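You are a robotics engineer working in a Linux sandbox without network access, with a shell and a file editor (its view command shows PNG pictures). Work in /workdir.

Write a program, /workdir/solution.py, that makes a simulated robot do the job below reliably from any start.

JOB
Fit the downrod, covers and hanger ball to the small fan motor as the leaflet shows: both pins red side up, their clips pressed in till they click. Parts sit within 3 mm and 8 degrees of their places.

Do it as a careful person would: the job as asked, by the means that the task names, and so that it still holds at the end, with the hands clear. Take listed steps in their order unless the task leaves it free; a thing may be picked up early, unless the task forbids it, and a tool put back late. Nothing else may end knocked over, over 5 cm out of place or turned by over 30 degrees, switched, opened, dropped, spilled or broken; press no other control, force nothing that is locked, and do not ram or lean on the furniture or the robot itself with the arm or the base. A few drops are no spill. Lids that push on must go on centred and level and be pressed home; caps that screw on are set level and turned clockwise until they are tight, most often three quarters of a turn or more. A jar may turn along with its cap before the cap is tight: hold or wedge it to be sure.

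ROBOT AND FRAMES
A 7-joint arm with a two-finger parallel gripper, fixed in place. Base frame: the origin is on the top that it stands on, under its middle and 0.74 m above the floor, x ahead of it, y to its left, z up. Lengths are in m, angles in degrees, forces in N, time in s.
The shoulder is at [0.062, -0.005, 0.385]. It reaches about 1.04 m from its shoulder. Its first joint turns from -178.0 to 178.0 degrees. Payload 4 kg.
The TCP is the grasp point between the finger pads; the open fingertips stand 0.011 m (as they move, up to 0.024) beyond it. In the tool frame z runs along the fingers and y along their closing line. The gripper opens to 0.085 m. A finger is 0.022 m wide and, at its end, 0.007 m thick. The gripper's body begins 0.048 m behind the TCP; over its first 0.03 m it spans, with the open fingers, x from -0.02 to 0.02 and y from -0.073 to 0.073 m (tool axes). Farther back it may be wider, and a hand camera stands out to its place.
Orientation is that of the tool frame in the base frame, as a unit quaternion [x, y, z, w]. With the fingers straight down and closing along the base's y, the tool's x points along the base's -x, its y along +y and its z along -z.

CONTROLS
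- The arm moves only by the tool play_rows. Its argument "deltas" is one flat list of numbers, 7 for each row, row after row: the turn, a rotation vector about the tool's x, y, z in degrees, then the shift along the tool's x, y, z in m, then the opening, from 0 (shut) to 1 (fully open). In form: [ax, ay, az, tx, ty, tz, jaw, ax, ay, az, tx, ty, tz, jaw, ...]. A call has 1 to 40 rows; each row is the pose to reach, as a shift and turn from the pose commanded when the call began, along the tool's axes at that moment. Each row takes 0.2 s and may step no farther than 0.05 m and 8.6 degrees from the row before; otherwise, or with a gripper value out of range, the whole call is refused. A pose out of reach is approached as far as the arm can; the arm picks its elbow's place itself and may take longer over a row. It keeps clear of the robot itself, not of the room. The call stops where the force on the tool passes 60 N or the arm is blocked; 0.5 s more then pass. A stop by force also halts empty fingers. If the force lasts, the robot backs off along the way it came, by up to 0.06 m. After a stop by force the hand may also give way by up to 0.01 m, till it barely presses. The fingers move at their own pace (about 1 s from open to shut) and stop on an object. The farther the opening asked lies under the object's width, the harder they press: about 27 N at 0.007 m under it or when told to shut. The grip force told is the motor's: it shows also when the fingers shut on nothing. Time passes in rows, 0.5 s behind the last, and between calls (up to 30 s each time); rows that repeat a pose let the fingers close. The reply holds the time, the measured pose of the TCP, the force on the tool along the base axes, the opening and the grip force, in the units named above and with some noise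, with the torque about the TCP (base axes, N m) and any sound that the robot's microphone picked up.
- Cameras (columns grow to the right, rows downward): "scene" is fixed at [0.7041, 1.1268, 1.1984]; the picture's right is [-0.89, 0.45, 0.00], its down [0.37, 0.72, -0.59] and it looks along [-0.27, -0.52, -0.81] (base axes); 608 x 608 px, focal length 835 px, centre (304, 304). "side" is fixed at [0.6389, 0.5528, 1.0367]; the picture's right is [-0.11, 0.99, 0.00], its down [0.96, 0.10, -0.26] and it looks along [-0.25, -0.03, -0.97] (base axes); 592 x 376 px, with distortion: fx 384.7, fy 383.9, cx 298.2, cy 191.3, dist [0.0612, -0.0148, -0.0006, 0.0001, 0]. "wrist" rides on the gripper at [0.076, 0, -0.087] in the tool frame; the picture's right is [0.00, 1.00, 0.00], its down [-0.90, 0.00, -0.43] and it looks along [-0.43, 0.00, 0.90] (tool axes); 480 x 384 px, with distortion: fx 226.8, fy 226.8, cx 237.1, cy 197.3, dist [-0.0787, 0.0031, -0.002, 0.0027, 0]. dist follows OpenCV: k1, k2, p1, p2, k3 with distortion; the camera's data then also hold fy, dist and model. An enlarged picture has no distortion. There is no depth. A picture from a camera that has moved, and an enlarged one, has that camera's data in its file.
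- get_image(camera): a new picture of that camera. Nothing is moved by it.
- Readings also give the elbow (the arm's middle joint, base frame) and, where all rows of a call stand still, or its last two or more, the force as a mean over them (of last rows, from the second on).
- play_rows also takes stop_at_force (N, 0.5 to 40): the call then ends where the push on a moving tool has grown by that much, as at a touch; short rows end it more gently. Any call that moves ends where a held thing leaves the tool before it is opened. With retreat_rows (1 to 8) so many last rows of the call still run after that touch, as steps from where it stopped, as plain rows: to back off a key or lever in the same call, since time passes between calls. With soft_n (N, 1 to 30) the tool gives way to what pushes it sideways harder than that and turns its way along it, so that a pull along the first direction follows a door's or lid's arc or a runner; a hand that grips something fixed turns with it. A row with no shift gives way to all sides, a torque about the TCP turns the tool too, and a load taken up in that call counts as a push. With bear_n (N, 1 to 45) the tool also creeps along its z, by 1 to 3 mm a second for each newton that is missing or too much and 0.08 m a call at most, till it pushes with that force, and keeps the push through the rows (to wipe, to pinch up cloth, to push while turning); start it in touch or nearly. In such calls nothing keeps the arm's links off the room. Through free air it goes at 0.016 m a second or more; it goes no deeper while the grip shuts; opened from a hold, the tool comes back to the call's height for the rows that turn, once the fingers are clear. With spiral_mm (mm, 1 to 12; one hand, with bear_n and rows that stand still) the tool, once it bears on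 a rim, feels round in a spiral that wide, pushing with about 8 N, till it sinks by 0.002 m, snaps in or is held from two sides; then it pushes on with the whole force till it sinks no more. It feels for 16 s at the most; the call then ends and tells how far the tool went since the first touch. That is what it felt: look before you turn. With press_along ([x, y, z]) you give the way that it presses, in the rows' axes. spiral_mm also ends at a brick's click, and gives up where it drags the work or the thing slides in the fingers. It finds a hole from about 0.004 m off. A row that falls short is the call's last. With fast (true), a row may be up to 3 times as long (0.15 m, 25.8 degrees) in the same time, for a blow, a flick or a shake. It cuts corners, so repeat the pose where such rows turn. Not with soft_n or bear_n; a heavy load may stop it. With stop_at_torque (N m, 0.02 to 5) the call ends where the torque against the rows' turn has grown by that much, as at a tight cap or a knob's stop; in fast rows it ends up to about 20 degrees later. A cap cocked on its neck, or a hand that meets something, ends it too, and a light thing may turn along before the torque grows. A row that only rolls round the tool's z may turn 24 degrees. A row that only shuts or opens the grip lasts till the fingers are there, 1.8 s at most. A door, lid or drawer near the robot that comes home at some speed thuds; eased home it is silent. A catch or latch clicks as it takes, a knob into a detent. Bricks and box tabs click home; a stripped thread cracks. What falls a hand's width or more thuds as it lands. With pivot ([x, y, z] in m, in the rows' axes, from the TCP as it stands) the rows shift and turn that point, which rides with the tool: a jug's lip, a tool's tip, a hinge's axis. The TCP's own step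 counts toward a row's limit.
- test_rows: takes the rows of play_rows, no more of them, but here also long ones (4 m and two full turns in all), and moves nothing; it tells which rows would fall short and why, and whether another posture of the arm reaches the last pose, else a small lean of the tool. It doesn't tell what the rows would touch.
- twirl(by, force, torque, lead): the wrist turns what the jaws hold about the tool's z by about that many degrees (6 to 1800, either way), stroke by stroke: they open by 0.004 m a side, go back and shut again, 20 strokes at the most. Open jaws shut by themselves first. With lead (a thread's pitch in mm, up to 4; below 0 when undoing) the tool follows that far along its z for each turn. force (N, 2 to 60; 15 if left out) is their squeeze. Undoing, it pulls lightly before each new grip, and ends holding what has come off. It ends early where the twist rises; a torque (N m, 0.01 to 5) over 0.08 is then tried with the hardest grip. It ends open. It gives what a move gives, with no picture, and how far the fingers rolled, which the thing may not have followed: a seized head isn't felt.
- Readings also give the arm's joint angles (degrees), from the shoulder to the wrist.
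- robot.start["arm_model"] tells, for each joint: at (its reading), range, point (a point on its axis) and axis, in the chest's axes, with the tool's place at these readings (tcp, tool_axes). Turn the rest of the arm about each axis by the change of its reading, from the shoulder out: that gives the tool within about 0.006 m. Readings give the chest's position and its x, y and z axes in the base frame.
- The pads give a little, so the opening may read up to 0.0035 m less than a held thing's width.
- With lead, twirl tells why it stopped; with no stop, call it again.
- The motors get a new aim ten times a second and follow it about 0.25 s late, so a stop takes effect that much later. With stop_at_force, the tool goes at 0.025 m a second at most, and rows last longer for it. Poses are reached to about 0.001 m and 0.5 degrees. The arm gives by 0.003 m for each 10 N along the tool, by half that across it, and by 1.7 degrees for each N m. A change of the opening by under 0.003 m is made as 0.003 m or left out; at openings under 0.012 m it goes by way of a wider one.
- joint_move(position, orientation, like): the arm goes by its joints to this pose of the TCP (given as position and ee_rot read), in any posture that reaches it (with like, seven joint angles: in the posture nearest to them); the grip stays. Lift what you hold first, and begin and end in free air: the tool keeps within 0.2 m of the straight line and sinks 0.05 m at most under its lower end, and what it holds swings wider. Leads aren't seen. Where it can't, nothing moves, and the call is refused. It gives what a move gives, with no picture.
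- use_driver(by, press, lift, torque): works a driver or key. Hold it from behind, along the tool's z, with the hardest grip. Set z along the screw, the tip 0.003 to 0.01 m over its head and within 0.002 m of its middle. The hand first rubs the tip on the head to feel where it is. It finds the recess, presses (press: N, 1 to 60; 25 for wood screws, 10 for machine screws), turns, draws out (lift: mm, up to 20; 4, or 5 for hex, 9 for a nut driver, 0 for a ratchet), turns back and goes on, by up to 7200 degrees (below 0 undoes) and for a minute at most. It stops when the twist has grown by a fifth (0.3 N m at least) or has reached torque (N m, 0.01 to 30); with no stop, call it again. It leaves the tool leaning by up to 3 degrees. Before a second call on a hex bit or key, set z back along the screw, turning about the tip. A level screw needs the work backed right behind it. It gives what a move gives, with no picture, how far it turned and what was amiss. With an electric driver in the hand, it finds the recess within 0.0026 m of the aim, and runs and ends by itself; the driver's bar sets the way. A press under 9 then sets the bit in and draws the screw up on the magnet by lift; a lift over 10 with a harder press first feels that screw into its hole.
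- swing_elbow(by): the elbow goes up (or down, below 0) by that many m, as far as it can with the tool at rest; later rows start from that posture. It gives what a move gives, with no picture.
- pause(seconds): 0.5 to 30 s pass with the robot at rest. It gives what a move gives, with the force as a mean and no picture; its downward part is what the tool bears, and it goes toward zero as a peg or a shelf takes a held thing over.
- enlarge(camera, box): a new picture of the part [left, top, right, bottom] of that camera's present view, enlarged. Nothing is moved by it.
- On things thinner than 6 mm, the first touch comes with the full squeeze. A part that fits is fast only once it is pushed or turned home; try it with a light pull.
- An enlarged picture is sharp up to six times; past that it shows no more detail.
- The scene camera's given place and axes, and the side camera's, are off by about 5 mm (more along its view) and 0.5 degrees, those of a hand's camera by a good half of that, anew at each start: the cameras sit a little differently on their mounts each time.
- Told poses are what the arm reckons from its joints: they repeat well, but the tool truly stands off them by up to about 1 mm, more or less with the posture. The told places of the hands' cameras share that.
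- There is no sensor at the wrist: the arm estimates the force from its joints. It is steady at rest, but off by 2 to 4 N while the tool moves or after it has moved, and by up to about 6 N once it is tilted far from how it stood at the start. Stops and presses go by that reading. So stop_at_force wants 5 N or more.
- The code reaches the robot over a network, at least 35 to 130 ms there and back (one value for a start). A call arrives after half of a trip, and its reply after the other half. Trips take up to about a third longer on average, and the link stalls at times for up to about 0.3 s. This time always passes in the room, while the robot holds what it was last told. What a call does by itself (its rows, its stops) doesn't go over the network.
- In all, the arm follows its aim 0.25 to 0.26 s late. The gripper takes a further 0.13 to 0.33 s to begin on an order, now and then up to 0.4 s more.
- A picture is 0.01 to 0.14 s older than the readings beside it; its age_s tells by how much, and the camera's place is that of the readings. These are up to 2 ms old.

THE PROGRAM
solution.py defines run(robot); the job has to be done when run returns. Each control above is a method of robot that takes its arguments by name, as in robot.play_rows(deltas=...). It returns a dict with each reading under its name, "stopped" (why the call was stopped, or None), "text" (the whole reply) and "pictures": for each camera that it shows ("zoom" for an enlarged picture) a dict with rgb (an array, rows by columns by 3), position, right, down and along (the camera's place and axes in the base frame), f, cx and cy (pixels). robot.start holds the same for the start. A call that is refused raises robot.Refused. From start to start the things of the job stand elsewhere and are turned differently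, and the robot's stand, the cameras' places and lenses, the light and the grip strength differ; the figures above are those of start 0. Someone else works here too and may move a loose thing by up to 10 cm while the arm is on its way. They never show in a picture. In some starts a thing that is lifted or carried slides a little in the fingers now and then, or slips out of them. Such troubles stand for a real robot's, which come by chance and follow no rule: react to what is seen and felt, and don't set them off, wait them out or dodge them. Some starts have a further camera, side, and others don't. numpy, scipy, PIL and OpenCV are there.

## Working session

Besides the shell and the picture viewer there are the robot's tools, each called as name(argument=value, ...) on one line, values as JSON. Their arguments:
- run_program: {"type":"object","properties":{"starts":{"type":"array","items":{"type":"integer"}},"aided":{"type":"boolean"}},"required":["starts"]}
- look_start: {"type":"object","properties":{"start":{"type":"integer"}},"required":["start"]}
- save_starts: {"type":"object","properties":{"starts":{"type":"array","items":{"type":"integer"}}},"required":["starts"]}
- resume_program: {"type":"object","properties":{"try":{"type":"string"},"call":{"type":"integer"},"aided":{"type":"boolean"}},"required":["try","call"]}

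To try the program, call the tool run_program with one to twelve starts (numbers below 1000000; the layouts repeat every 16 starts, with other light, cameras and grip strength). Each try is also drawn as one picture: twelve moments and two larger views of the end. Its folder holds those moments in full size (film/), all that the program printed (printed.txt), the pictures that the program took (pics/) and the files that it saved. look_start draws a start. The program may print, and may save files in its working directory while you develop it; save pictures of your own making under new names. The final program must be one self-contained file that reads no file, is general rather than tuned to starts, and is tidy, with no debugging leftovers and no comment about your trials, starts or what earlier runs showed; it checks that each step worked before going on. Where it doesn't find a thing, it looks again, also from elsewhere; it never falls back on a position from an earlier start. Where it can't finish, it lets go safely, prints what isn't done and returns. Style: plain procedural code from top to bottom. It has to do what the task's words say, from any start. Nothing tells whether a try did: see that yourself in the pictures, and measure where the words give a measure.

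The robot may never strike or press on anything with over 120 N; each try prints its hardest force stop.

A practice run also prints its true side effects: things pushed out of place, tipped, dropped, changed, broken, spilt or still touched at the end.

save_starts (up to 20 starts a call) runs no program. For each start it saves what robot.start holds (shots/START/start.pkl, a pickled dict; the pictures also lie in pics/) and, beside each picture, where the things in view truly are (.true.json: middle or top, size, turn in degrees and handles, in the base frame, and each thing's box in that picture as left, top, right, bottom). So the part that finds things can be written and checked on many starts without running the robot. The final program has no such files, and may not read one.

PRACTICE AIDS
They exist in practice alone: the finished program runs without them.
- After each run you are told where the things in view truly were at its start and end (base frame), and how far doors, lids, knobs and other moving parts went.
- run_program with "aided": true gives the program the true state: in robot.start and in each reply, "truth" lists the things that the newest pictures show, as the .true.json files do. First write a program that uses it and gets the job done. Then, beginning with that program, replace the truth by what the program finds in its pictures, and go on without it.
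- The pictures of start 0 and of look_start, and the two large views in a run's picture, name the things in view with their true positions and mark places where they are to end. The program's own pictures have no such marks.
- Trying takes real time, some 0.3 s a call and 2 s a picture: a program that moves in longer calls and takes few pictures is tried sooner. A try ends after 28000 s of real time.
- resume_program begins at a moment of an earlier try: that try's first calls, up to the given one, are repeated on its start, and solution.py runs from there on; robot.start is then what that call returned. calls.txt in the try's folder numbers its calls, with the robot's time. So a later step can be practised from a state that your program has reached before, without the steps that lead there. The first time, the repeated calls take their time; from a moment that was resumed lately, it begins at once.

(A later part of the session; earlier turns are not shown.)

```bash
cd /workdir && cat src/h_fit.py
```

```text
# ---------------------------------------------------------------- places on the motor

# In the leaflet's order: what each part goes on, and its seat in that part's frame.
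SEATS = {"rod": ("motor", (0, 0, 91)), "lower pin": ("motor", (SLEEVE, 0, LOWER_HOLE)),
         "lower clip": ("lower pin", -PIN_HOLE * X - CLIP_PIVOT), "cover": ("rod", (0, 0, -9)), "ring": ("rod", (0, 0, 53)),
         "canopy": ("rod", (0, 0, 63)), "ball": ("rod", (0, 0, 104)), "upper pin": ("ball", (SLEEVE, 0, BALL_HOLE)),
         "upper clip": ("upper pin", -PIN_HOLE * X - CLIP_PIVOT)}
# Parts that are lined up with the motor however their hosts have turned, and the point of the host that they go by.
SQUARE_WITH_MOTOR = {"ball": (0, 0, 136), "upper pin": (0, 0, BALL_HOLE),
                     "lower clip": (-PIN_HOLE, 0, 0), "upper clip": (-PIN_HOLE, 0, 0)}
# The loose part whose cross holes a pin has to find.
PIERCED = {"lower pin": "rod", "upper pin": "ball"}
# How far from its seat a part is halted to be lined up, and from where on it has entered its way there.
HALTS = dict(rod=(62, 46, 40, 35), pin=(58, 51, 48.5, 46), clip=(24, 21, 18, 15.3), cover=(185, 168, 163, 112),
             ring=(120, 104, 36, 30), canopy=(110, 94, 24, 19), ball=(72, 60, 55, 51))
ENTRY = dict(rod=32, pin=42, clip=12, cover=160, ring=99, canopy=89, ball=48)
# The point of a part to look at while it is fitted, and how much round it.
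FOCUS = dict(rod=((0, 0, 10), 110), pin=((-30, 0, 0), 90), clip=((0, 3, 12), 55), cover=((0, 0, 45), 150),
             ring=((0, 0, 0), 100), canopy=((0, 0, 20), 150), ball=((0, 0, 15), 100))
# How far a fitted part may have shifted since it was last seen.
PLAY = dict(rod=(0.2, 0.2, 0.2, 0.6, 0.6, 1), pin=(0.8, 0.3, 0.3, 2.5, 0.6, 0.6), clip=(1, 1, 1.5, 3, 3, 4),
            cover=(0.6, 0.6, 0.5, 0.6, 0.6, 1), ring=(0.6, 0.6, 1, 1, 1, 1), canopy=(0.8, 0.8, 1, 1, 1, 1),
            ball=(0.8, 0.8, 0.3, 0.5, 0.5, 0.7))
IN_THE_FINGERS = np.array([1.5, 0.4, 1.5, 1.5, 3, 1.5])


def way_out(name):
    """The direction, in the part's frame, from which it is pushed to its seat."""
    return X if kind(name) == "pin" else Z


def seat_of(name, short=0.0):
    """Where a part is to end, or so far short of that."""
    host, place = SEATS[name]
    T = things[host]["T"]
    if name in SQUARE_WITH_MOTOR:
        point, motor = SQUARE_WITH_MOTOR[name], things["motor"]["T"]
        T = shift(carry(T, point) - carry(motor, point)) @ motor
    return T @ shift(place + short * way_out(name))


def off_seat(name):
    return inverse(seat_of(name)) @ pose_of(name)


def misfit(name):
    """How far a part is short of its seat, how far beside the way to it, and by how much it is turned."""
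    D = off_seat(name)
    short = float(D[:3, 3] @ way_out(name))
    angle = angle_between(D[:3, 2], Z) if things[name]["shape"].get("plain") else apart(D, np.eye(4))[1]
    return short, float(np.linalg.norm(D[:3, 3] - short * way_out(name))), angle


def roll_of(name):
    """How far a pin or a clip is turned about the pin's axis."""
    return heading(off_seat(name)[1:3, 1])


def yaw_of(name):
    """How far a part is turned about the vertical."""
    return heading(off_seat(name)[:3, 0])


def is_seated(name):
    short, beside, angle = misfit(name)
    return abs(short) < 2.5 and beside < 3 and angle < (4 if name in ("rod", "ball") else 6)


def is_entered(name):
    """Whether the part is so far on its way that it can only be moved along it."""
    short, beside, _ = misfit(name)
    return -10 < short < ENTRY[kind(name)] and beside < 12


def lies_in_hole(name):
    """Whether this is a pin so far in that it can only slide and roll."""
    return kind(name) == "pin" and is_entered(name) and misfit(name)[0] < 30


def stands_in_pin(name):
    """Whether this is a clip that has been let go with its leg in the pin's hole, however the pin has rolled."""
    if kind(name) != "clip" or things[name]["held"] or things[name].get("lost"):
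        return False
    *aside, along = carry(inverse(off_seat(name)), CLIP_PIVOT)
    return np.hypot(*aside) < 4 and 3 < along < 14


def stands_askew(name):
    """Whether a clip is out of line with its pin, and it is still worth trying to square it. Once clicked it can't turn."""
    thing = things[name]
    if not stands_in_pin(name) or "clicked" in thing:
        return False
    return thing.get("upset") or angle_between(off_seat(name)[:3, 0], X) > 5.5 + thing.get("squared", 0)


def needs_pin_set(name):
    """Whether the pin has to be set right for this clip: it is not home, or it has rolled aside with the clip.

    The lower pin is out of sight later on, so it is left with the least roll."""
    thing, pin = things[name], SEATS[name][0]
    if not stands_in_pin(name):
        return not is_done(pin)
    most = 20 if "clicked" not in thing else 2.5 if pin == "lower pin" else 5.5
    return (misfit(pin)[0] > 2 or abs(roll_of(name)) > most) and thing.get("righted", 0) < 3


def is_barred(name):
    """Whether this is a pin whose cross holes have turned away before it is in."""
    return name in PIERCED and not is_entered(name) and abs(wrapped(yaw_of(PIERCED[name]), 180)) > 4


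def is_done(name):
    thing = things[name]
    return not thing["held"] and not thing.get("lost") and ("clicked" in thing if kind(name) == "clip" else is_seated(name))


# ---------------------------------------------------------------- watching the part at hand

def hosts_of(name):
    """The fitted parts to measure along with this one, each allowed its play, and the motor if it is near."""
    host = SEATS[name][0]
    free = [n for n in (host, "ball" if name == "upper clip" else "rod") if n not in ("motor", name)]
    for n in free:
        doubt(things[n], PLAY[kind(n)])
    return list(dict.fromkeys(free)), ["motor"] if name in ("rod", "lower pin", "lower clip", "cover") else []


def doubt_grip(body, way, spread):
    """Doubts how a part sits in the fingers. A clip can only lie flat between the pads."""
    flat = 0.1 if "wire" in body["shape"] else 1.0
    return doubt(body, spread * [1, 1, 1, flat, 1, flat], inverse(body["T"]) @ shift(way["pinch"]))


def spun_guesses(name):
    """Ways in which the rod or the ball may have turned about its axis."""
    thing = things[name]
    spins = range(-40, 41, 8) if name in ("rod", "ball") else ()
    return [doubt(dict(thing, T=thing["T"] @ turn(Z, spin)), [1, 1, 1, 1, 1, 4]) for spin in spins]


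def rolled_guesses(name):
    """Ways in which a pin may lie in its hole."""
    thing, short = things[name], misfit(name)[0]
    frame = inverse(tool_now()) if thing["held"] else np.eye(4)
    poses = [frame @ seat_of(name, s) @ turn(X, roll) for s in {0, 6, 3 * round(short / 3)} for roll in range(0, 360, 15)]
    return [doubt(dict(T=T, shape=thing["shape"], held=thing["held"]), [3, 0.5, 0.5, 8, 1, 1]) for T in poses]


def standing_guesses(name, rolls):
    """Ways in which a clip may stand in its pin's hole. Its straight leg alone would pass for a clip seen edge-on."""
    yaws, play = ((0,), 3) if "clicked" in things[name] else (range(-30, 31, 15), 10)
    poses = [seat_of(name, 0.5) @ turned_about(turn(Z, yaw), CLIP_PIVOT, turn(X, roll)) for roll in rolls for yaw in yaws]
    return [doubt(dict(things[name], T=T), [1, 1, 1, 8, 3, play], shift(CLIP_PIVOT)) for T in poses]


def slid_guesses(name):
    """Ways in which the held part may have slid down or swung between the pads, or been squared up by them."""
    thing = things[name]
    pinch, down, starts = thing["way"]["pinch"], unit(-tool_now()[2, :3] * [1, 0, 1]), [thing["T"]]
    if kind(name) == "pin":
        face = max((side * thing["T"][:3, k] for k in (1, 2) for side in (1, -1)), key=lambda normal: normal[1])
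        squared = turned_about(thing["T"], pinch, aligning(face, Y))
        starts = [squared, thing["T"]] if angle_between(face, Y) > 4 else [squared]
    poses = [shift(length * down) @ turned_about(T, pinch, turn(Y, angle))
             for T, angle, length in product(starts, range(-36, 37, 9), (0, 5, 10, 15))]
    return [doubt_grip(dict(T=T, shape=thing["shape"], held=True), thing["way"], 2 * IN_THE_FINGERS) for T in poses]


def finds_it_slid(name, gain):
    """Looks whether quite another pose of the held part agrees better by so much, and if so takes note of that."""
    thing = things[name]
    views = both_cameras(middle_of(name), frame_size(thing["shape"]) + 30)
    before = best_fit(views, [thing], [thing], bystanders(), (0,))[0]
    guesses = rolled_guesses(name) if lies_in_hole(name) else slid_guesses(name) + spun_guesses(name)
    quality, _, body = likeliest(views, name, guesses)
    if quality < max(SEEN, before + gain):
        return False
    thing.update(T=body["T"], anchor=body["T"], quality=0.0)
    return True


def sees_load(name, free=(), fixed=(), wider=0.0):
    """Measures how the held part sits in the fingers, together with the given things. Returns whether it is seen.

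    The wrist camera alone tells little of a part's place between the pads: it only corrects what both cameras saw last."""
    thing, (point, size) = things[name], FOCUS[kind(name)]
    free_pin = kind(name) == "pin" and not is_entered(name)
    for again in (True, False):
        views = both_cameras(carry(pose_of(name), point), size + wider)
        wrist, scene = (share_in_sight(view, name) for view in views)
        if wrist + scene < 0.2:
            return True
        from_both = scene > (0.35 if free_pin else 0.2)
        slack = 1.0 if from_both else 0.1 if free_pin or kind(name) == "clip" else 0.4
        thing["T"] = thing["T" if from_both else "anchor"]
        doubt_grip(thing, thing["way"], IN_THE_FINGERS * [slack, 1, slack, 1, slack, 1])
        quality = observe(views, [name, *free], fixed)
        edge_on = kind(name) == "clip" and not from_both
        gain = 0.1 if free_pin and not from_both else 0.04
        if quality > max(0.7, thing["quality"] - 0.07) or edge_on or not (again and finds_it_slid(name, gain)):
            break
    thing.update(quality=quality, from_both=from_both, anchor=thing["T" if from_both else "anchor"])
    return quality > SEEN


def look_at_load(name, wider=0.0):
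    """Measures the held part against what it is to go on."""
    if not sees_load(name, *hosts_of(name), wider):
        raise Trouble(f"the {name} is not seen in the fingers")


def has_slid(name):
    """Whether the part sits in the fingers too differently from the grip that was planned."""
    way = things[name]["way"]
    distance, angle = apart(*(T @ shift(way["pinch"]) for T in (way["T"], inverse(things[name]["T"]))))
    return distance > 3 or angle > 6


def follow_motor():
    """Measures whether the motor has slid on the board, by the lowest part that shows, and moves all on it along."""
    stack = ["motor"] + [n for n in SEATS if is_entered(n) and not things[n]["held"] and not things[n].get("lost")]
    lead, height = ("ball", 220) if "ball" in stack else ("rod", 215) if "cover" in stack else ("motor", 105)
    before = doubt_resting(things[lead], [2, 2, 0.02, 0.01, 0.01, 0.7 if lead == "motor" else 0.05])["T"]
    observe(both_cameras(carry(things["motor"]["T"], height * Z), 90), [lead])
    slid = things[lead]["T"] @ inverse(before)
    for name in stack:
        things[name]["T"] = slid @ (before if name == lead else things[name]["T"])


def sees_in_place(name):
    """Measures a part that rests on the motor against what it rests on. Returns whether it is seen."""
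    thing, spread = things[name], 3 * np.array(PLAY[kind(name)])
    views = both_cameras(middle_of(name), frame_size(thing["shape"]) + 25)
    guesses, fair = (rolled_guesses(name), 0.75) if lies_in_hole(name) else (spun_guesses(name), 0.85)
    if guesses and (before := best_fit(views, [doubt(thing, spread)], [thing], bystanders(), (0,))[0]) < fair:
        quality, _, body = likeliest(views, name, guesses)
        if quality > before + 0.06:
            thing["T"] = body["T"]
    free, fixed = hosts_of(name)
    doubt(thing, spread)
    thing["quality"] = observe(views, [name, *free], fixed)
    return thing["quality"] > SEEN


def sees_standing(name, views):
    """Measures how a clip stands in its pin, which is also the best measure of the pin's roll. Returns whether it does."""
    thing, pin = things[name], SEATS[name][0]
    quality, _, body = likeliest(views, name, standing_guesses(name, range(-12, 13, 6)))
    if quality < 0.8:
        quality, _, body = likeliest(views, name, standing_guesses(name, range(-110, 111, 10)))
    thing.update(T=body["T"], lost=quality < 0.7)
    if not stands_in_pin(name):
        return False
    things[pin].update(T=things[pin]["T"] @ turn(X, roll_of(name) - roll_of(pin) + (0 if "clicked" in thing else 5)), lost=False)
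    free, fixed = hosts_of(name)
    doubt(thing, PLAY["clip"], shift(CLIP_PIVOT))
    thing["quality"] = observe(views, [name, *free], fixed)
    return stands_in_pin(name)


def look_at_resting(name):
    thing = things[name]
    if is_entered(name):
        sees_in_place(name)
    else:
        tilt = 4 if kind(name) == "pin" else 2
        doubt_resting(thing, [1, 1, 0.7, 2, 2, 2] if kind(name) == "clip" else [2, 2, 1, tilt, tilt, 3])
        thing["quality"] = observe(both_cameras(middle_of(name), frame_size(thing["shape"])), [name])
    if thing["quality"] < SEEN:
        thing["lost"] = True
        raise Trouble(f"the {name} is not seen where it was")


def inspect_pin(name):
    """Looks down on a pin in its hole for how far it is in and where its red face points."""
    look_from(carry(things[name]["T"], 5.5 * X), heading(seat_of(name)[:3, 0]), 0, 200)
    follow_motor()
    quality, _, body = likeliest(both_cameras(middle_of(name), 110), name, rolled_guesses(name))
    things[name].update(T=body["T"], lost=quality < SEEN)


def inspect_clip(name):
    """Looks at a clip that should stand in its pin: face-on and, if that leaves open how it is turned, from the side.

    One that has clicked can't have left its pin, nor that its hole."""
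    (pin, place), clicked, views = SEATS[name], "clicked" in things[name], []
    for azimuth, lean in (0, 25), (65, 15), (-65, 15):
        look_from(carry(seat_of(name), 20 * Z), heading(-seat_of(name)[:3, 0]) + azimuth, lean, 190)
        follow_motor()
        views = both_cameras(carry(seat_of(name), 18 * Z), 100) + views
        if sees_standing(name, views) and (clicked or len(views) > 2 or share_in_sight(views[1], name) > 0.4):
            return
    things[name]["lost"] = True
    inspect_pin(pin)
    things[pin]["lost"] &= not clicked
    things[name].update(T=things[pin]["T"] @ shift(place), lost=not clicked)


def look_at_fitted(name):
    """Measures a part that has been let go on the motor, if need be from other sides; if it is not there, it is lost."""
    thing, short = things[name], misfit(name)[0]
    sunk = shift(-short * seat_of(name)[:3, 2]) @ thing["T"]
    guesses = [thing["T"]] if kind(name) == "pin" or short < 1 else [sunk, thing["T"]]
< truncated lines 304-591 >
...25, 40, -40, 55, -55):
        aside = back @ turned_about(start, head, turn(Z, yaw))
        joints = settle_near(aside, rig["joints"])
        if is_shown(name, [aside, start], joints) and not (yaw and beyond_range(joints, 4).any()):
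            if yaw:
                glide(aside, pace=3)
                look_at_load(name, wider=30)
                aim = amended_aim(name, station, None)
                glide(start, pace=3)
            break
    return aim


def stations_of(name):
    """Where the part is halted on its way in, from its seat.

    A clip is first held where both cameras see it, the ball where it doesn't hide the rod from the wrist camera."""
    halts, tool = [short * way_out(name) for short in HALTS[kind(name)]], inverse(things[name]["T"])
    if name == "ball":
        beside = halts[0] - 45 * unit(tool[:3, 0] * [1, 1, 0])
        return [beside, *halts] if can_stand(seat_of(name) @ shift(beside) @ tool, 10) else halts
    if kind(name) != "clip":
        return halts
    beside = np.array([-30.0, 0, 44])
    farther = (0, 0, 40), (-40, 0, 0), (-30, -40, 40), (-40, 0, 60), (-80, -40, 40)
    ways = [[beside]] + [[beside + step, beside] for step in farther]
    return next((way for way in ways if shows_clip(name, way)), ways[0]) + halts


def bring_in(name):
    """Carries the held part to its way in and along that till it is about to enter. Returns False if it slides on the way."""
    stations = stations_of(name)
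    travel_low(seat_of(name) @ shift(stations[0]) @ inverse(things[name]["T"]), OVER_LOOSE_PARTS, 20)
    follow_motor()
    aim = show_pin(name, stations[-1]) if kind(name) == "pin" else None
    for here, onward in zip(stations, stations[1:]):
        look_at_load(name, wider=2 * np.linalg.norm(np.cross(here, way_out(name))))
        if has_slid(name) and not is_entered(name):
            return False
        aim = amended_aim(name, stations[-1], aim)
        if glide(shift(seat_of(name)[:3, :3] @ (onward - stations[-1])) @ aim, pace=3, stop_at_force=8):
            break
    return True


def roll_by(pin, degrees):
    """Turns the hand about the axis of the pin's hole."""
    head, axis, angles = pose_of(pin)[:3, 3], seat_of(pin)[:3, 0], np.linspace(0, degrees, 2 + int(abs(degrees) / 10))[1:]
    glide(*[turned_about(rig["aim"], head, turn(axis, angle)) for angle in angles], pace=1, stop_at_force=8)


def roll_upright(name):
    """Rolls the held pin in its hole till it stands as this grip is to leave it."""
    for _ in range(4):
        look_at_load(name)
        roll = roll_of(name) - things[name]["way"]["roll"]
        if abs(roll) < 1.5:
            return
        roll_by(name, -np.clip(0.95 * roll, -90, 90))


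def step_aside(name, line, step):
    """Moves the hand across the part's way in, to this step beside the point where it stood before."""
    axes = seat_of(name)[:3, :3]
    aside = ((line - rig["aim"][:3, 3]) @ axes + step) * (1 - way_out(name))
    glide(shift(axes @ aside) @ rig["aim"], pace=1)


def slide_home(name):
    """Lowers the part to its seat; where it catches on an edge, eases it back and tries a little to the side."""
    caught, tries, steps = np.inf, 0, sidesteps(name, 0.9)
    for _ in range(30):
        stopped = push(name, -0.6, min(7 + tries / 2, 10))
        look_at_load(name)
        left = misfit(name)[0]
        if left < 7:
            return
        push(name, left + (3 if stopped else 5), 15)
        if left < caught - 2:
            look_at_load(name)
            steer(name, seat_of(name, misfit(name)[0]), pace=1, stop_at_force=12)
            line, tries = rig["aim"][:3, 3], 0
        if tries == len(steps):
            break
        step_aside(name, line, steps[tries])
        caught, tries = left, tries + 1
    raise Trouble(f"the {name} does not slide home")


def push_through(name):
    """Pushes a pin through the cross holes; where it catches, draws it back till the rod stands free and tries to the side.

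    Quick strokes carry the upper pin's tip over the holes' edges, on which it is apt to lodge and tip the rod."""
    end, line, stood, steps = things[name]["way"]["short"], rig["aim"][:3, 3], things["motor"]["T"], sidesteps(name, 0.5)
    while steps and apart(stood, things["motor"]["T"])[0] < 25:
        left, seat = misfit(name)[0], seat_of(name)
        target = max(end - 1.2, 27 if left > 31 else 8 if left > 12 else -2)
        stopped = push(name, target, None if name == "upper pin" and target > 0 else 7)
        follow_motor()
        look_at_load(name)
        left = misfit(name)[0]
        if target < end and left < end + 5.5:
            return
        if stopped or left > target + 4:
            push(name, left + min(apart(seat, seat_of(name))[0], 9) + 6, 15, pace=3)
            step_aside(name, line, steps.pop(0) * (2 if left > 39 else 1))
            follow_motor()
    raise Trouble(f"the {name} does not slide home")


def find_hole(name):
    """Sinks the clip's straight leg into the pin's hole."""
    for aside in sidesteps(name, 0.6)[:6]:
        push(name, min(misfit(name)[0], 5), 6, pace=0.8)
        look_at_load(name)
        short, beside, _ = misfit(name)
        if short < 8 and beside < 2.2:
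            return
        if short < 11.5 or abs(roll_of(SEATS[name][0])) > 10:
            break
        push(name, HALTS["clip"][-2], 15)
        look_at_load(name)
        steer(name, seat_of(name, HALTS["clip"][-1]) @ shift(aside), pace=3, stop_at_force=8)
    raise Trouble(f"the {name} does not find the pin's hole")


def press_down(name, line, down, length):
    """Presses a clip in small steps, the tool going through a point and so far beyond it. Returns whether it was heard to snap.

    Under load the arm yields to the side, and under mere fingertips the rod tips away; each step makes up for that.
    Along the pin the steps are gentle, since they would twist a held clip."""
    bias, rig["heard"], line = rig["force"], "", line - seat_of(name)[:3, 3]
    axes, gains = seat_of(name)[:3, :3], np.array([0.3 if held() else 0.85, 0.85, 0.85])
    for _ in range(50):
        off = seat_of(name)[:3, 3] + line - tool_now()[:3, 3]
        if "snap" in rig["heard"] or np.linalg.norm(rig["force"] - bias) > 33 or -off @ down > length:
            break
        aside = off - down * (off @ down)
        step = 1.2 if held() or np.linalg.norm(aside) < 1.5 else 0.0
        glide(shift(axes @ (gains * (aside @ axes)) + step * down) @ rig["aim"], pace=0.7)
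        if not held() and "snap" not in rig["heard"]:
            follow_motor()
    if "snap" in rig["heard"]:
        things[name].update(clicked=True, righted=0)
    return "clicked" in things[name]


def to_hole(name):
    """The level step that would bring a clip's tip to where it belongs, and draw the pin fully home."""
    seat = seat_of(name) @ shift(-max(0.3, misfit(SEATS[name][0])[0]), 0, 0)
    return -seat[:3, :2] @ (inverse(seat) @ pose_of(name))[:2, 3]


def best_reach(name, ways):
    """The best of these ways for the empty hand to come to a clip in its pin; a tight one only if there is no other."""
    goal = goals_for(name, 30)[0]
    for slack in (0, 1, 2, 3):
        for _, way in cheapest(ways, lambda way: way["cost"] + cost_of_fitting(name, dict(way, slack=slack), goal, {}), 8):
            return way
    raise Trouble(f"there is no way to reach the {name}")


def reach_for_clip(name, way, point, last):
    """Brings the empty fingers down to so high over a clip in its pin, lined up on this point of it.

    Returns where the tool would touch it."""
    def on_clip():
        return shift(carry(pose_of(name), point) - carry(seat_of(name), point)) @ seat_of(name) @ way["T"]

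    ready_jaws(way["opening"])
    travel(shift(0, 0, 35) @ on_clip())
    for height, pace in (14, 2), (last, 0.8):
        follow_motor()
        glide(shift(0, 0, height) @ on_clip() @ inverse(tool_now()) @ rig["aim"], pace=pace, stop_at_force=8)
    return on_clip()[:3, 3]


def press_from_above(name):
    """Presses a clip that stands in its pin home with the fingertips, straight towards the pin's axis, or it would topple.

    A narrow gap between them keeps the loop from swivelling, but at the top of the rod it would drag that aside."""
    _, aside, up = carry(off_seat(name), CLIP_TOP) - CLIP_PIVOT
    slant, gap = -heading((up, aside)), 4.5 if name == "lower clip" else 0.0
    way, down = best_reach(name, fingertip_presses(slant, gap)), -(seat_of(name) @ turn(X, slant))[:3, 2]
    snapped = press_down(name, reach_for_clip(name, way, CLIP_PIVOT, 3), down, 7)
    glide(shift(-12 * down) @ rig["reading"], pace=3)
    withdraw(40)
    if not snapped:
        things[name]["upset"] = True
        raise Trouble(f"the {name} did not click")


def square_up(name):
    """Shuts the fingers on the loop of a clip that stands askew in its pin, and turns it into line."""
    thing, yaw = things[name], yaw_of(name)
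    thing.update(squared=thing.get("squared", 0) + 1, upset=False)
    square = best_reach(name, loop_pinches())
    way = best_reach(name, [dict(square, T=turn(Z, a) @ square["T"], cost=20 * abs(a - yaw), yaw=a)
                            for a in np.linspace(yaw, 0, 6)])
    reach_for_clip(name, way, 24 * Z, 0)
    set_jaws(0)
    glide(turned_about(rig["aim"], carry(thing["T"], 24 * Z), turn(Z, -way["yaw"])), pace=1, dwell=3, stop_at_force=8)
    thing.update(T=inverse(tool_now()) @ seat_of(name, misfit(name)[0]), held=True, gripped=rig["width"])
    let_go(name)


def right_pin(name):
    """Takes a clip's pin by its head and sets it right. A clip that stands in it goes along."""
    thing, pin, goes_along = things[name], SEATS[name][0], stands_in_pin(name)
    free_hand()
    before = things[pin]["T"]
    thing["righted"] = thing.get("righted", 0) + goes_along
    fetch(pin)
    fit_held(pin)
    if goes_along:
        thing["T"] = things[pin]["T"] @ inverse(before) @ thing["T"]


def click_home(name):
    """Presses the held clip into its pin and, if that has rolled the pin, rolls it back."""
    pin, centring, down = SEATS[name][0], to_hole(name), -seat_of(name)[:3, 2]
    unloaded, line = shift(centring) @ rig["aim"], tool_now()[:3, 3] + centring
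    press_down(name, line, down, misfit(name)[0] + 4.5)
    glide(shift(down * ((tool_now()[:3, 3] - line) @ down + 0.3)) @ unloaded, pace=1.5)
    off = line - tool_now()[:3, 3]
    glide(shift(off - down * (off @ down)) @ rig["aim"], pace=0.7)
    for _ in range(3):
        if not sees_in_place(pin) or abs(roll_of(pin)) < 3.5:
            break
        roll_by(pin, -np.clip(0.9 * roll_of(pin), -5, 5))


def set_clip(name):
    """Puts the held clip into its pin. It is left standing there if the grip can't press it home, or it slides up the pads."""
    thing = things[name]
    find_hole(name)
    if thing["way"]["short"] == 0:
        click_home(name)
    thing["T"] = inverse(tool_now()) @ seat_of(name, 0 if "clicked" in thing else 1.2)


def fit_held(name):
    """Fits the part that is held, lets go and looks at it. Does nothing more if it slides on its way there."""
    if not is_entered(name):
        if not bring_in(name):
            return
    elif kind(name) == "pin":
        roll_upright(name)
    else:
        look_at_load(name)
        steer(name, seat_of(name, misfit(name)[0] + 0.5), pace=3, stop_at_force=8)
    if kind(name) == "clip":
        set_clip(name)
    elif kind(name) == "pin":
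        push_through(name)
    else:
        slide_home(name)
    let_go(name)
    if kind(name) != "clip":
        look_at_fitted(name)


def back_off(name):
    """Gets the hand away from the work. A part that would stay where it is on its way in is left there."""
    if not held():
        return withdraw()
    short, beside, _ = misfit(name)
    if is_entered(name) and dict(clip="clicked" in things[name], pin=short < 22).get(kind(name), True):
        let_go(name)
    elif beside < 12 and short < HALTS[kind(name)][0]:
        push(name, HALTS[kind(name)][0], 15)


def free_hand():
    """Lets go of what is held, if anything: where it is, or else on the board."""
    if held():
        back_off(held())
    if held():
        put_aside(held())


def recover(name):
    """After trouble, backs off and looks at what may have been upset. A clip is kept in the fingers."""
    back_off(held() or name)
    if held() and kind(held()) != "clip":
        put_aside(held())
    if kind(name) != "clip":
        if not held() and is_entered(name):
            look_at_fitted(name)
        if name in PIERCED and (things[name].get("lost") or not is_entered(name)):
            look_from(seat_of(name)[:3, 3], outward(seat_of(name)[:3, 3]), -5, 220)
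            follow_motor()
            sees_in_place(PIERCED[name])
    elif not held() and np.linalg.norm(off_seat(name)[:3, 3]) < 25:
        inspect_clip(name)
    elif lies_in_hole(SEATS[name][0]):
        inspect_pin(SEATS[name][0])


def work_on(name):
    """Does what the part, or for a clip its pin, needs next. Returns False if it needs nothing more."""
    if kind(name) == "clip" and needs_pin_set(name):
        right_pin(name)
    elif stands_askew(name):
        square_up(name)
    elif is_barred(name):
        free_hand()
        fetch(PIERCED[name])
        fit_held(PIERCED[name])
    elif is_done(name):
        return False
    elif stands_in_pin(name):
        press_from_above(name)
    else:
        fetch(name)
        fit_held(name)
    if stands_in_pin(name):
        inspect_clip(name)
    return True


def fit_part(name):
    """Works on the part till it is seen to be fitted; tries anew when something goes wrong."""
    troubled = False
    for _ in range(18):
        try:
            if troubled:
                recover(name)
            troubled = False
            if not work_on(name):
                return
        except Impasse:
            if held() or not is_done(name):
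                raise
            return
        except Trouble as trouble:
            print(f"Trying again: {trouble}.")
            troubled = True
    if held() or not is_done(name):
        raise Impasse(f"the {name} could not be fitted")


def survey():
    """Finds the kit, measures the cameras on it and finds the parts."""
    find_kit()
    calibrate()
    over(230, -50)
    calibrate_scene_camera()
    for name in ("lower clip", "upper clip"):
        things[name] = estimate(holder_poses(name)[0], PLAY["clip"], SHAPES["clip"])
    search(["cover", "canopy", "rod", "ball", "ring", "lower pin", "upper pin"])


def run(robot):
    set_up(robot)
    left = list(SEATS)
    try:
        survey()
        while left:
            fit_part(left[0])
            if misfit(name := left.pop(0))[2] > 8:
                print(f"The {name} is in, but does not seem to stand square.")
    except (Trouble, robot.Refused) as trouble:
        print(f"Stopped: {trouble}. Not fitted: {', '.join(left)}.")
    with suppress(Trouble, robot.Refused):
        free_hand()
        glide(raised(rig["aim"], 60), stop_at_force=15)
```

```bash
cd /workdir && sed -n 300,595p src/h_fit.py
```

```text
    """Measures a part that has been let go on the motor, if need be from other sides; if it is not there, it is lost."""
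    thing, short = things[name], misfit(name)[0]
    sunk = shift(-short * seat_of(name)[:3, 2]) @ thing["T"]
    guesses = [thing["T"]] if kind(name) == "pin" or short < 1 else [sunk, thing["T"]]
    for azimuth in (None, 0, 90, -90):
        if azimuth is not None:
            look_from(middle_of(name), outward(middle_of(name)) + azimuth, -5, 260)
        for thing["T"] in guesses:
            thing["lost"] = not sees_in_place(name)
            if not thing["lost"]:
                return
    if lies_in_hole(name):
        inspect_pin(name)


# ---------------------------------------------------------------- taking and laying down

def steer(name, pose, **how):
    """Moves the held part from where it is seen to be to the pose."""
    return glide(pose @ inverse(pose_of(name)) @ rig["aim"], **how)


def withdraw(distance=50.0):
    """Takes the open hand away by the clearest of a few straight ways."""
    back, closing = -rig["aim"][:3, 2], rig["aim"][:3, 1]

    def room(way):
        poses = [shift(way * h) @ tool_now() for h in (3, 7, 12, 20, 30, distance)]
        return sum(min(hand_room(T, rig["width"], ["table"]), 4) for T in poses) - 100 * (not in_reach(poses[-1], 3))

    inward = unit((rig["arm"]["points"][0] - rig["aim"][:3, 3]) * [1, 1, 0])
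    ways = [Z, back, unit(back + Z), unit(back + 0.5 * inward), unit(Z + 0.5 * inward), unit(back - 0.5 * back[2] * Z)]
    way = max(ways, key=room)
    glide(shift(10 * unit(way - closing * (way @ closing))) @ rig["aim"], shift(way * distance) @ rig["aim"], pace=8)


def ready_jaws(opening):
    """Orders an opening for the empty hand, once nothing stands between the fingers or close beside them.

    The fingers would leave out a small change, so that is made by way of a wider opening."""
    openings = [opening + 8, opening] if 0.7 < abs(rig["width"] - opening) < 3.5 else [opening]
    for _ in range(5):
        if min(hand_room(tool_now(), width, ["table"]) for width in np.linspace(rig["width"], openings[0], 8)) > 5:
            break
        withdraw(35)
    for opening in openings:
        set_jaws(opening)


def let_go(name):
    """Opens the fingers and takes the hand away.

    For a clip they open no wider than the rod beside it allows, and leave it straight away from the pin, not to roll that."""
    thing = things[name]
    thing.update(T=pose_of(name), held=False)
    for opening in (5.5, 6.5, 8) if kind(name) == "clip" else (thing["way"]["opening"],):
        if rig["width"] < thing["gripped"] + 2:
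            set_jaws(opening)
    if stands_in_pin(name):
        glide(shift(thing["T"][:3, :3] @ [0, 4, 17]) @ rig["aim"], pace=3, stop_at_force=10)
    withdraw()


def as_gripped(name):
    """The pose in which a part is to be taken. A clip that leans in its block is set square, or it would jam there."""
    T = things[name]["T"]
    if kind(name) != "clip" or T[2, 2] < 0.95 or is_entered(name):
        return T
    across = kit()[:3, 0] * np.sign(kit()[:3, 0] @ T[:3, 0])
    return turned_about(T, carry(T, CLIP_FOOT + 5 * Z), aligning(T[:3, 0], across))


def pick(name, way):
    """Comes down on the part and takes it. Returns False if it turns out not to lie as the grip needs it."""
    thing = things[name]
    if kind(name) == "clip":
        look_from(middle_of(name), heading(-thing["T"][:3, 0]), 25, 190)
        look_at_resting(name)
    ready_jaws(way["opening"])
    travel(above(thing["T"] @ way["T"], 45, way))
    for height in (15, 0):
        look_at_resting(name)
        if np.isinf(cost_of_taking(name, way, as_gripped(name), -0.8)):
            return False
        onto = as_gripped(name) @ way["T"]
        if glide(above(onto, height, way) @ inverse(tool_now()) @ rig["aim"], pace=3 if height else 1.5, stop_at_force=8):
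            raise Trouble(f"the hand met something on its way to the {name}")
    in_hand = shift((inverse(tool_now()) @ onto)[:3, 3] * [1, 0, 1]) @ inverse(way["T"])
    set_jaws(max(0.0, way["width"] - 8))
    if rig["width"] > way["width"] + 1:
        glide(rig["aim"], dwell=3)
    if not max(0.5, way["width"] - 4) < rig["width"] < way["width"] + 2.5:
        set_jaws(way["opening"])
        thing["lost"] = True
        raise Trouble(f"the fingers did not close on the {name}")
    thing.update(T=in_hand, anchor=in_hand, held=True, way=way, gripped=rig["width"])
    return True


def lift(name):
    """Lifts the part that was just taken; one that sticks is left where it is."""
    start = rig["aim"]
    freed = start @ shift(0, 0, -30) if things[name]["way"].get("ducks") else shift(0, 0, 14) @ start
    if glide(freed, pace=2.5, stop_at_force=9 if kind(name) == "clip" else 20):
        glide(start, pace=2, stop_at_force=9)
        let_go(name)
        raise Trouble(f"the {name} sticks")
    glide(shift(0, 0, 16) @ freed, raised(freed, 31), pace=5)
    leave_the_edge(name)
    if not sees_load(name):
        raise Trouble(f"the {name} is not seen in the fingers")


def leave_the_edge(name):
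    """Carries a part that was lifted near the table's edge in over the board, as far as the way is clear."""
    start, middle = rig["aim"], middle_of(name)
    steps = [length * turn(Z, azimuth)[:3, 0] for length in (30, 60, 90, 120) for azimuth in range(0, 360, 20)]
    gains = [(safety(middle + step) - safety(middle) - 0.15 * np.linalg.norm(step), shift(step) @ start) for step in steps]
    for T in best_first(gains, 10) if carry(inverse(kit()), middle)[1] < TABLE_EDGE + 95 else []:
        if way_is_clear([T], [12]):
            return glide(T, pace=5, stop_at_force=10)


def sidesteps(name, step):
    """Small steps to the sides of a part's way in, first across the edges of the cross holes."""
    first = Z if kind(name) == "pin" else X
    return [step * k * side for k in (1, 2, 3) for side in (first, -first, Y, -Y)]


def lay_down(name, place):
    """Sets the held part down by feel, then looks how it has come to rest."""
    travel_low(shift(0, 0, 45) @ place @ inverse(things[name]["T"]), 0, 12, pace=5, stop_at_force=12)
    for height in (28, 14) if kind(name) in ("rod", "clip") else (6,):
        sees_load(name)
        steer(name, shift(0, 0, height) @ place, pace=4, stop_at_force=6)
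    for aside in [0 * X] + sidesteps(name, 0.5):
        steer(name, shift(0, 0, -0.5) @ place @ shift(aside), pace=1.2, stop_at_force=6)
        if kind(name) != "clip" or pose_of(name)[2, 3] < place[2, 3] + 4:
            break
        steer(name, shift(0, 0, 13) @ place @ shift(aside), pace=2)
    let_go(name)
    if kind(name) != "clip":
        look_from(middle_of(name), outward(middle_of(name)), -10, 260)
        if not recognise(name, things[name]["T"], fallen=True):
            things[name]["lost"] = True


def put_aside(name):
    """Lays the held part down on an open spot: upright if the grip allows that, else as it hangs."""
    part, way = kind(name), present_grip(name)
    for gap, rest in product((0, 12), (rests(part)[0], grounded(part, pose_of(name)))):
        for poses in places(name, rest) if clears_floor(part, shift(0, 0, gap) @ rest, way) else []:
            for _, place in cheapest(poses, lambda T: cost_of_taking(name, way, shift(0, 0, gap) @ T, -0.8), 18):
                return lay_down(name, shift(0, 0, gap) @ place)
    raise Impasse(f"there is no place to put the {name} down")


def goals_for(name, first, last=0.0):
    """The ways through which the part may go, from so far short of its seat to so far.

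    A symmetric part may go in with a spin; a pin that lies rolled in its hole may be left with some of that roll."""
    options = [(0, 0, 0)]
    if things[name]["shape"].get("plain"):
        options = [(0, spin, 0) for spin in range(0, 360, 15)]
    elif name in ("rod", "ball"):
        options = [(abs(wrapped(spin - yaw_of(name))), spin, 0) for spin in (0, 180)]
    elif kind(name) == "pin" and is_entered(name):
        options += [(5 * abs(roll), 0, roll) for roll in range(-150, 151, 15) if abs(roll) < abs(roll_of(name)) - 20]
    stops = list(np.linspace(last, first, int((first - last) / 45) + 2))
    if kind(name) == "clip" and not things[name]["held"]:
        stops.append(last - 2)
    return [dict(cost=cost, spin=spin, roll=roll, short=last,
                 poses=[seat_of(name, short) @ turn(Z, spin) @ turn(X, roll) for short in stops]) for cost, spin, roll in options]


def aimed(name, way, goal):
    """The grip together with where it is to leave the part. A symmetric part's turn is counted from that goal."""
    thing, spin = things[name], turn(Z, goal["spin"])
    thing["T"] = thing["T"] @ inverse(spin)
    return dict(way, T=spin @ way["T"], short=goal["short"], roll=goal["roll"])


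def exchange(name):
    """Names the other end of the rod its top, or gives the name of the first pin or clip to the second."""
    if name == "rod":
        things[name]["T"] = things[name]["T"] @ shift(0, 0, ROD_LENGTH) @ turn(Y, 180)
    else:
        twin = name.replace("lower", "upper")
        things[name], things[twin] = things[twin], things[name]


def choose_plan(name):
    """A grip, then either the goal to push the part to or the place to lay it down for a better grip.

    As a last resort there is neither: the part is just to be taken out of its corner."""
    if is_entered(name):
        rolled = kind(name) == "pin" and abs(roll_of(name)) > 5
        return plan_taking(name, goals_for(name, max(misfit(name)[0], 0)), False, rolling_grips() if rolled else ())
    choice = not things[name]["held"] and name in ("rod", "lower pin", "lower clip")
    resorts = dict(pin=[(0, True), (14, False), (14, True)], clip=[(6, False), (0, True)]).get(kind(name), [(0, True)])
    for last, relay in [(0, False), *resorts]:
        for _ in range(1 + choice):
            if plan := plan_taking(name, goals_for(name, HALTS[kind(name)][0], last), relay):
                return plan
            if choice:
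                exchange(name)
    if not things[name]["held"]:
        ways = (dict(way, ducks=ducks) for ducks in (False, True) for way in grips(kind(name)))
        for _, way in cheapest(ways, lambda way: cost_of_taking(name, way, things[name]["T"]), 12):
            return way, None, None
    return None


def follow_plan(name, way, goal, place):
    """Takes the part as planned, and lays it down again if that is the plan. Returns whether it is held ready to be fitted."""
    entered = is_entered(name)
    if goal:
        way = aimed(name, way, goal)
    if held():
        things[name].update(way=way, anchor=things[name]["T"])
    elif not pick(name, way):
        return False
    elif not entered:
        lift(name)
    if has_slid(name):
        return False
    if place is not None:
        lay_down(name, place)
    elif goal is None:
        put_aside(name)
    return goal is not None


def fetch(name):
    """Gets the part into a grip in which it can be fitted. Where there is none, it looks at the part anew, once."""
    looked_anew = False
    for _ in range(12):
        lost = [n for n, thing in things.items() if thing.get("lost")]
        if lost and not held():
            search(lost, [middle_of(n) for n in lost])
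        plan = choose_plan(name)
        if plan is None and held():
            free_hand()
        elif plan is None and (looked_anew or is_entered(name)):
            break
        elif plan is None:
            things[name]["lost"] = looked_anew = True
        elif follow_plan(name, *plan):
            return
    raise Impasse(f"there is no way to take the {name}")


# ---------------------------------------------------------------- fitting parts

def push(name, short, force=None, pace=1.5):
    """Pushes the held part on till it is so far short of its seat. Returns whether it met that force first.

    With no force to stop at, it goes in one quick stroke."""
    way = things["motor"]["T"][:3, :3] @ way_out(name)
    how = dict(pace=pace, stop_at_force=force) if force else {}
    return glide(shift(way * (short - misfit(name)[0])) @ rig["aim"], **how)


def is_shown(name, tools, joints):
    """Whether the scene camera sees the held part with the tool at the first of these poses, and it can go through them all."""
    points = hand_points(rig["width"])
    if joints is None or not in_reach(tools[0], 3) or any(clearance(carry(T, points)) < 3 for T in steps_through(tools, 8)):
        return False
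    view = dict(make_view(rig["cameras"]["scene"], "scene"), tool=tools[0], links=links(joints, 14))
    return share_in_sight(view, name) > 0.45


def shows_clip(name, stations):
    tools = [seat_of(name) @ shift(station) @ inverse(things[name]["T"]) for station in stations]
    return can_stand(tools[0], 4) and is_shown(name, tools, postures(tools[0], rig["joints"])[0])


def amended_aim(name, station, aim):
    """The aim that brings the held part to this station by the last look, merged with that by the looks before.

    The arm stops a little off each time, and the wrist camera alone misjudges a pin's height."""
    seen = seat_of(name) @ shift(station) @ inverse(pose_of(name)) @ rig["aim"]
    if aim is None:
        return seen
    unsure = kind(name) == "pin" and not things[name].get("from_both")
    return part_way(aim, seen, 0.25 if unsure else 0.5 if apart(aim, seen)[0] < 1.5 else 1.0)


def show_pin(name, station):
    """Where the hand hides the held pin from the scene camera, turns it aside for a look. Returns the aim that this gives."""
    start, head, back, aim = rig["aim"], pose_of(name)[:3, 3], shift(6 * seat_of(name)[:3, 0]), None
    for yaw in (0, 25, -25, 40, -40, 55, -55):
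        aside = back @ turned_about(start, head, turn(Z, yaw))
        joints = settle_near(aside, rig["joints"])
        if is_shown(name, [aside, start], joints) and not (yaw and beyond_range(joints, 4).any()):
            if yaw:
```

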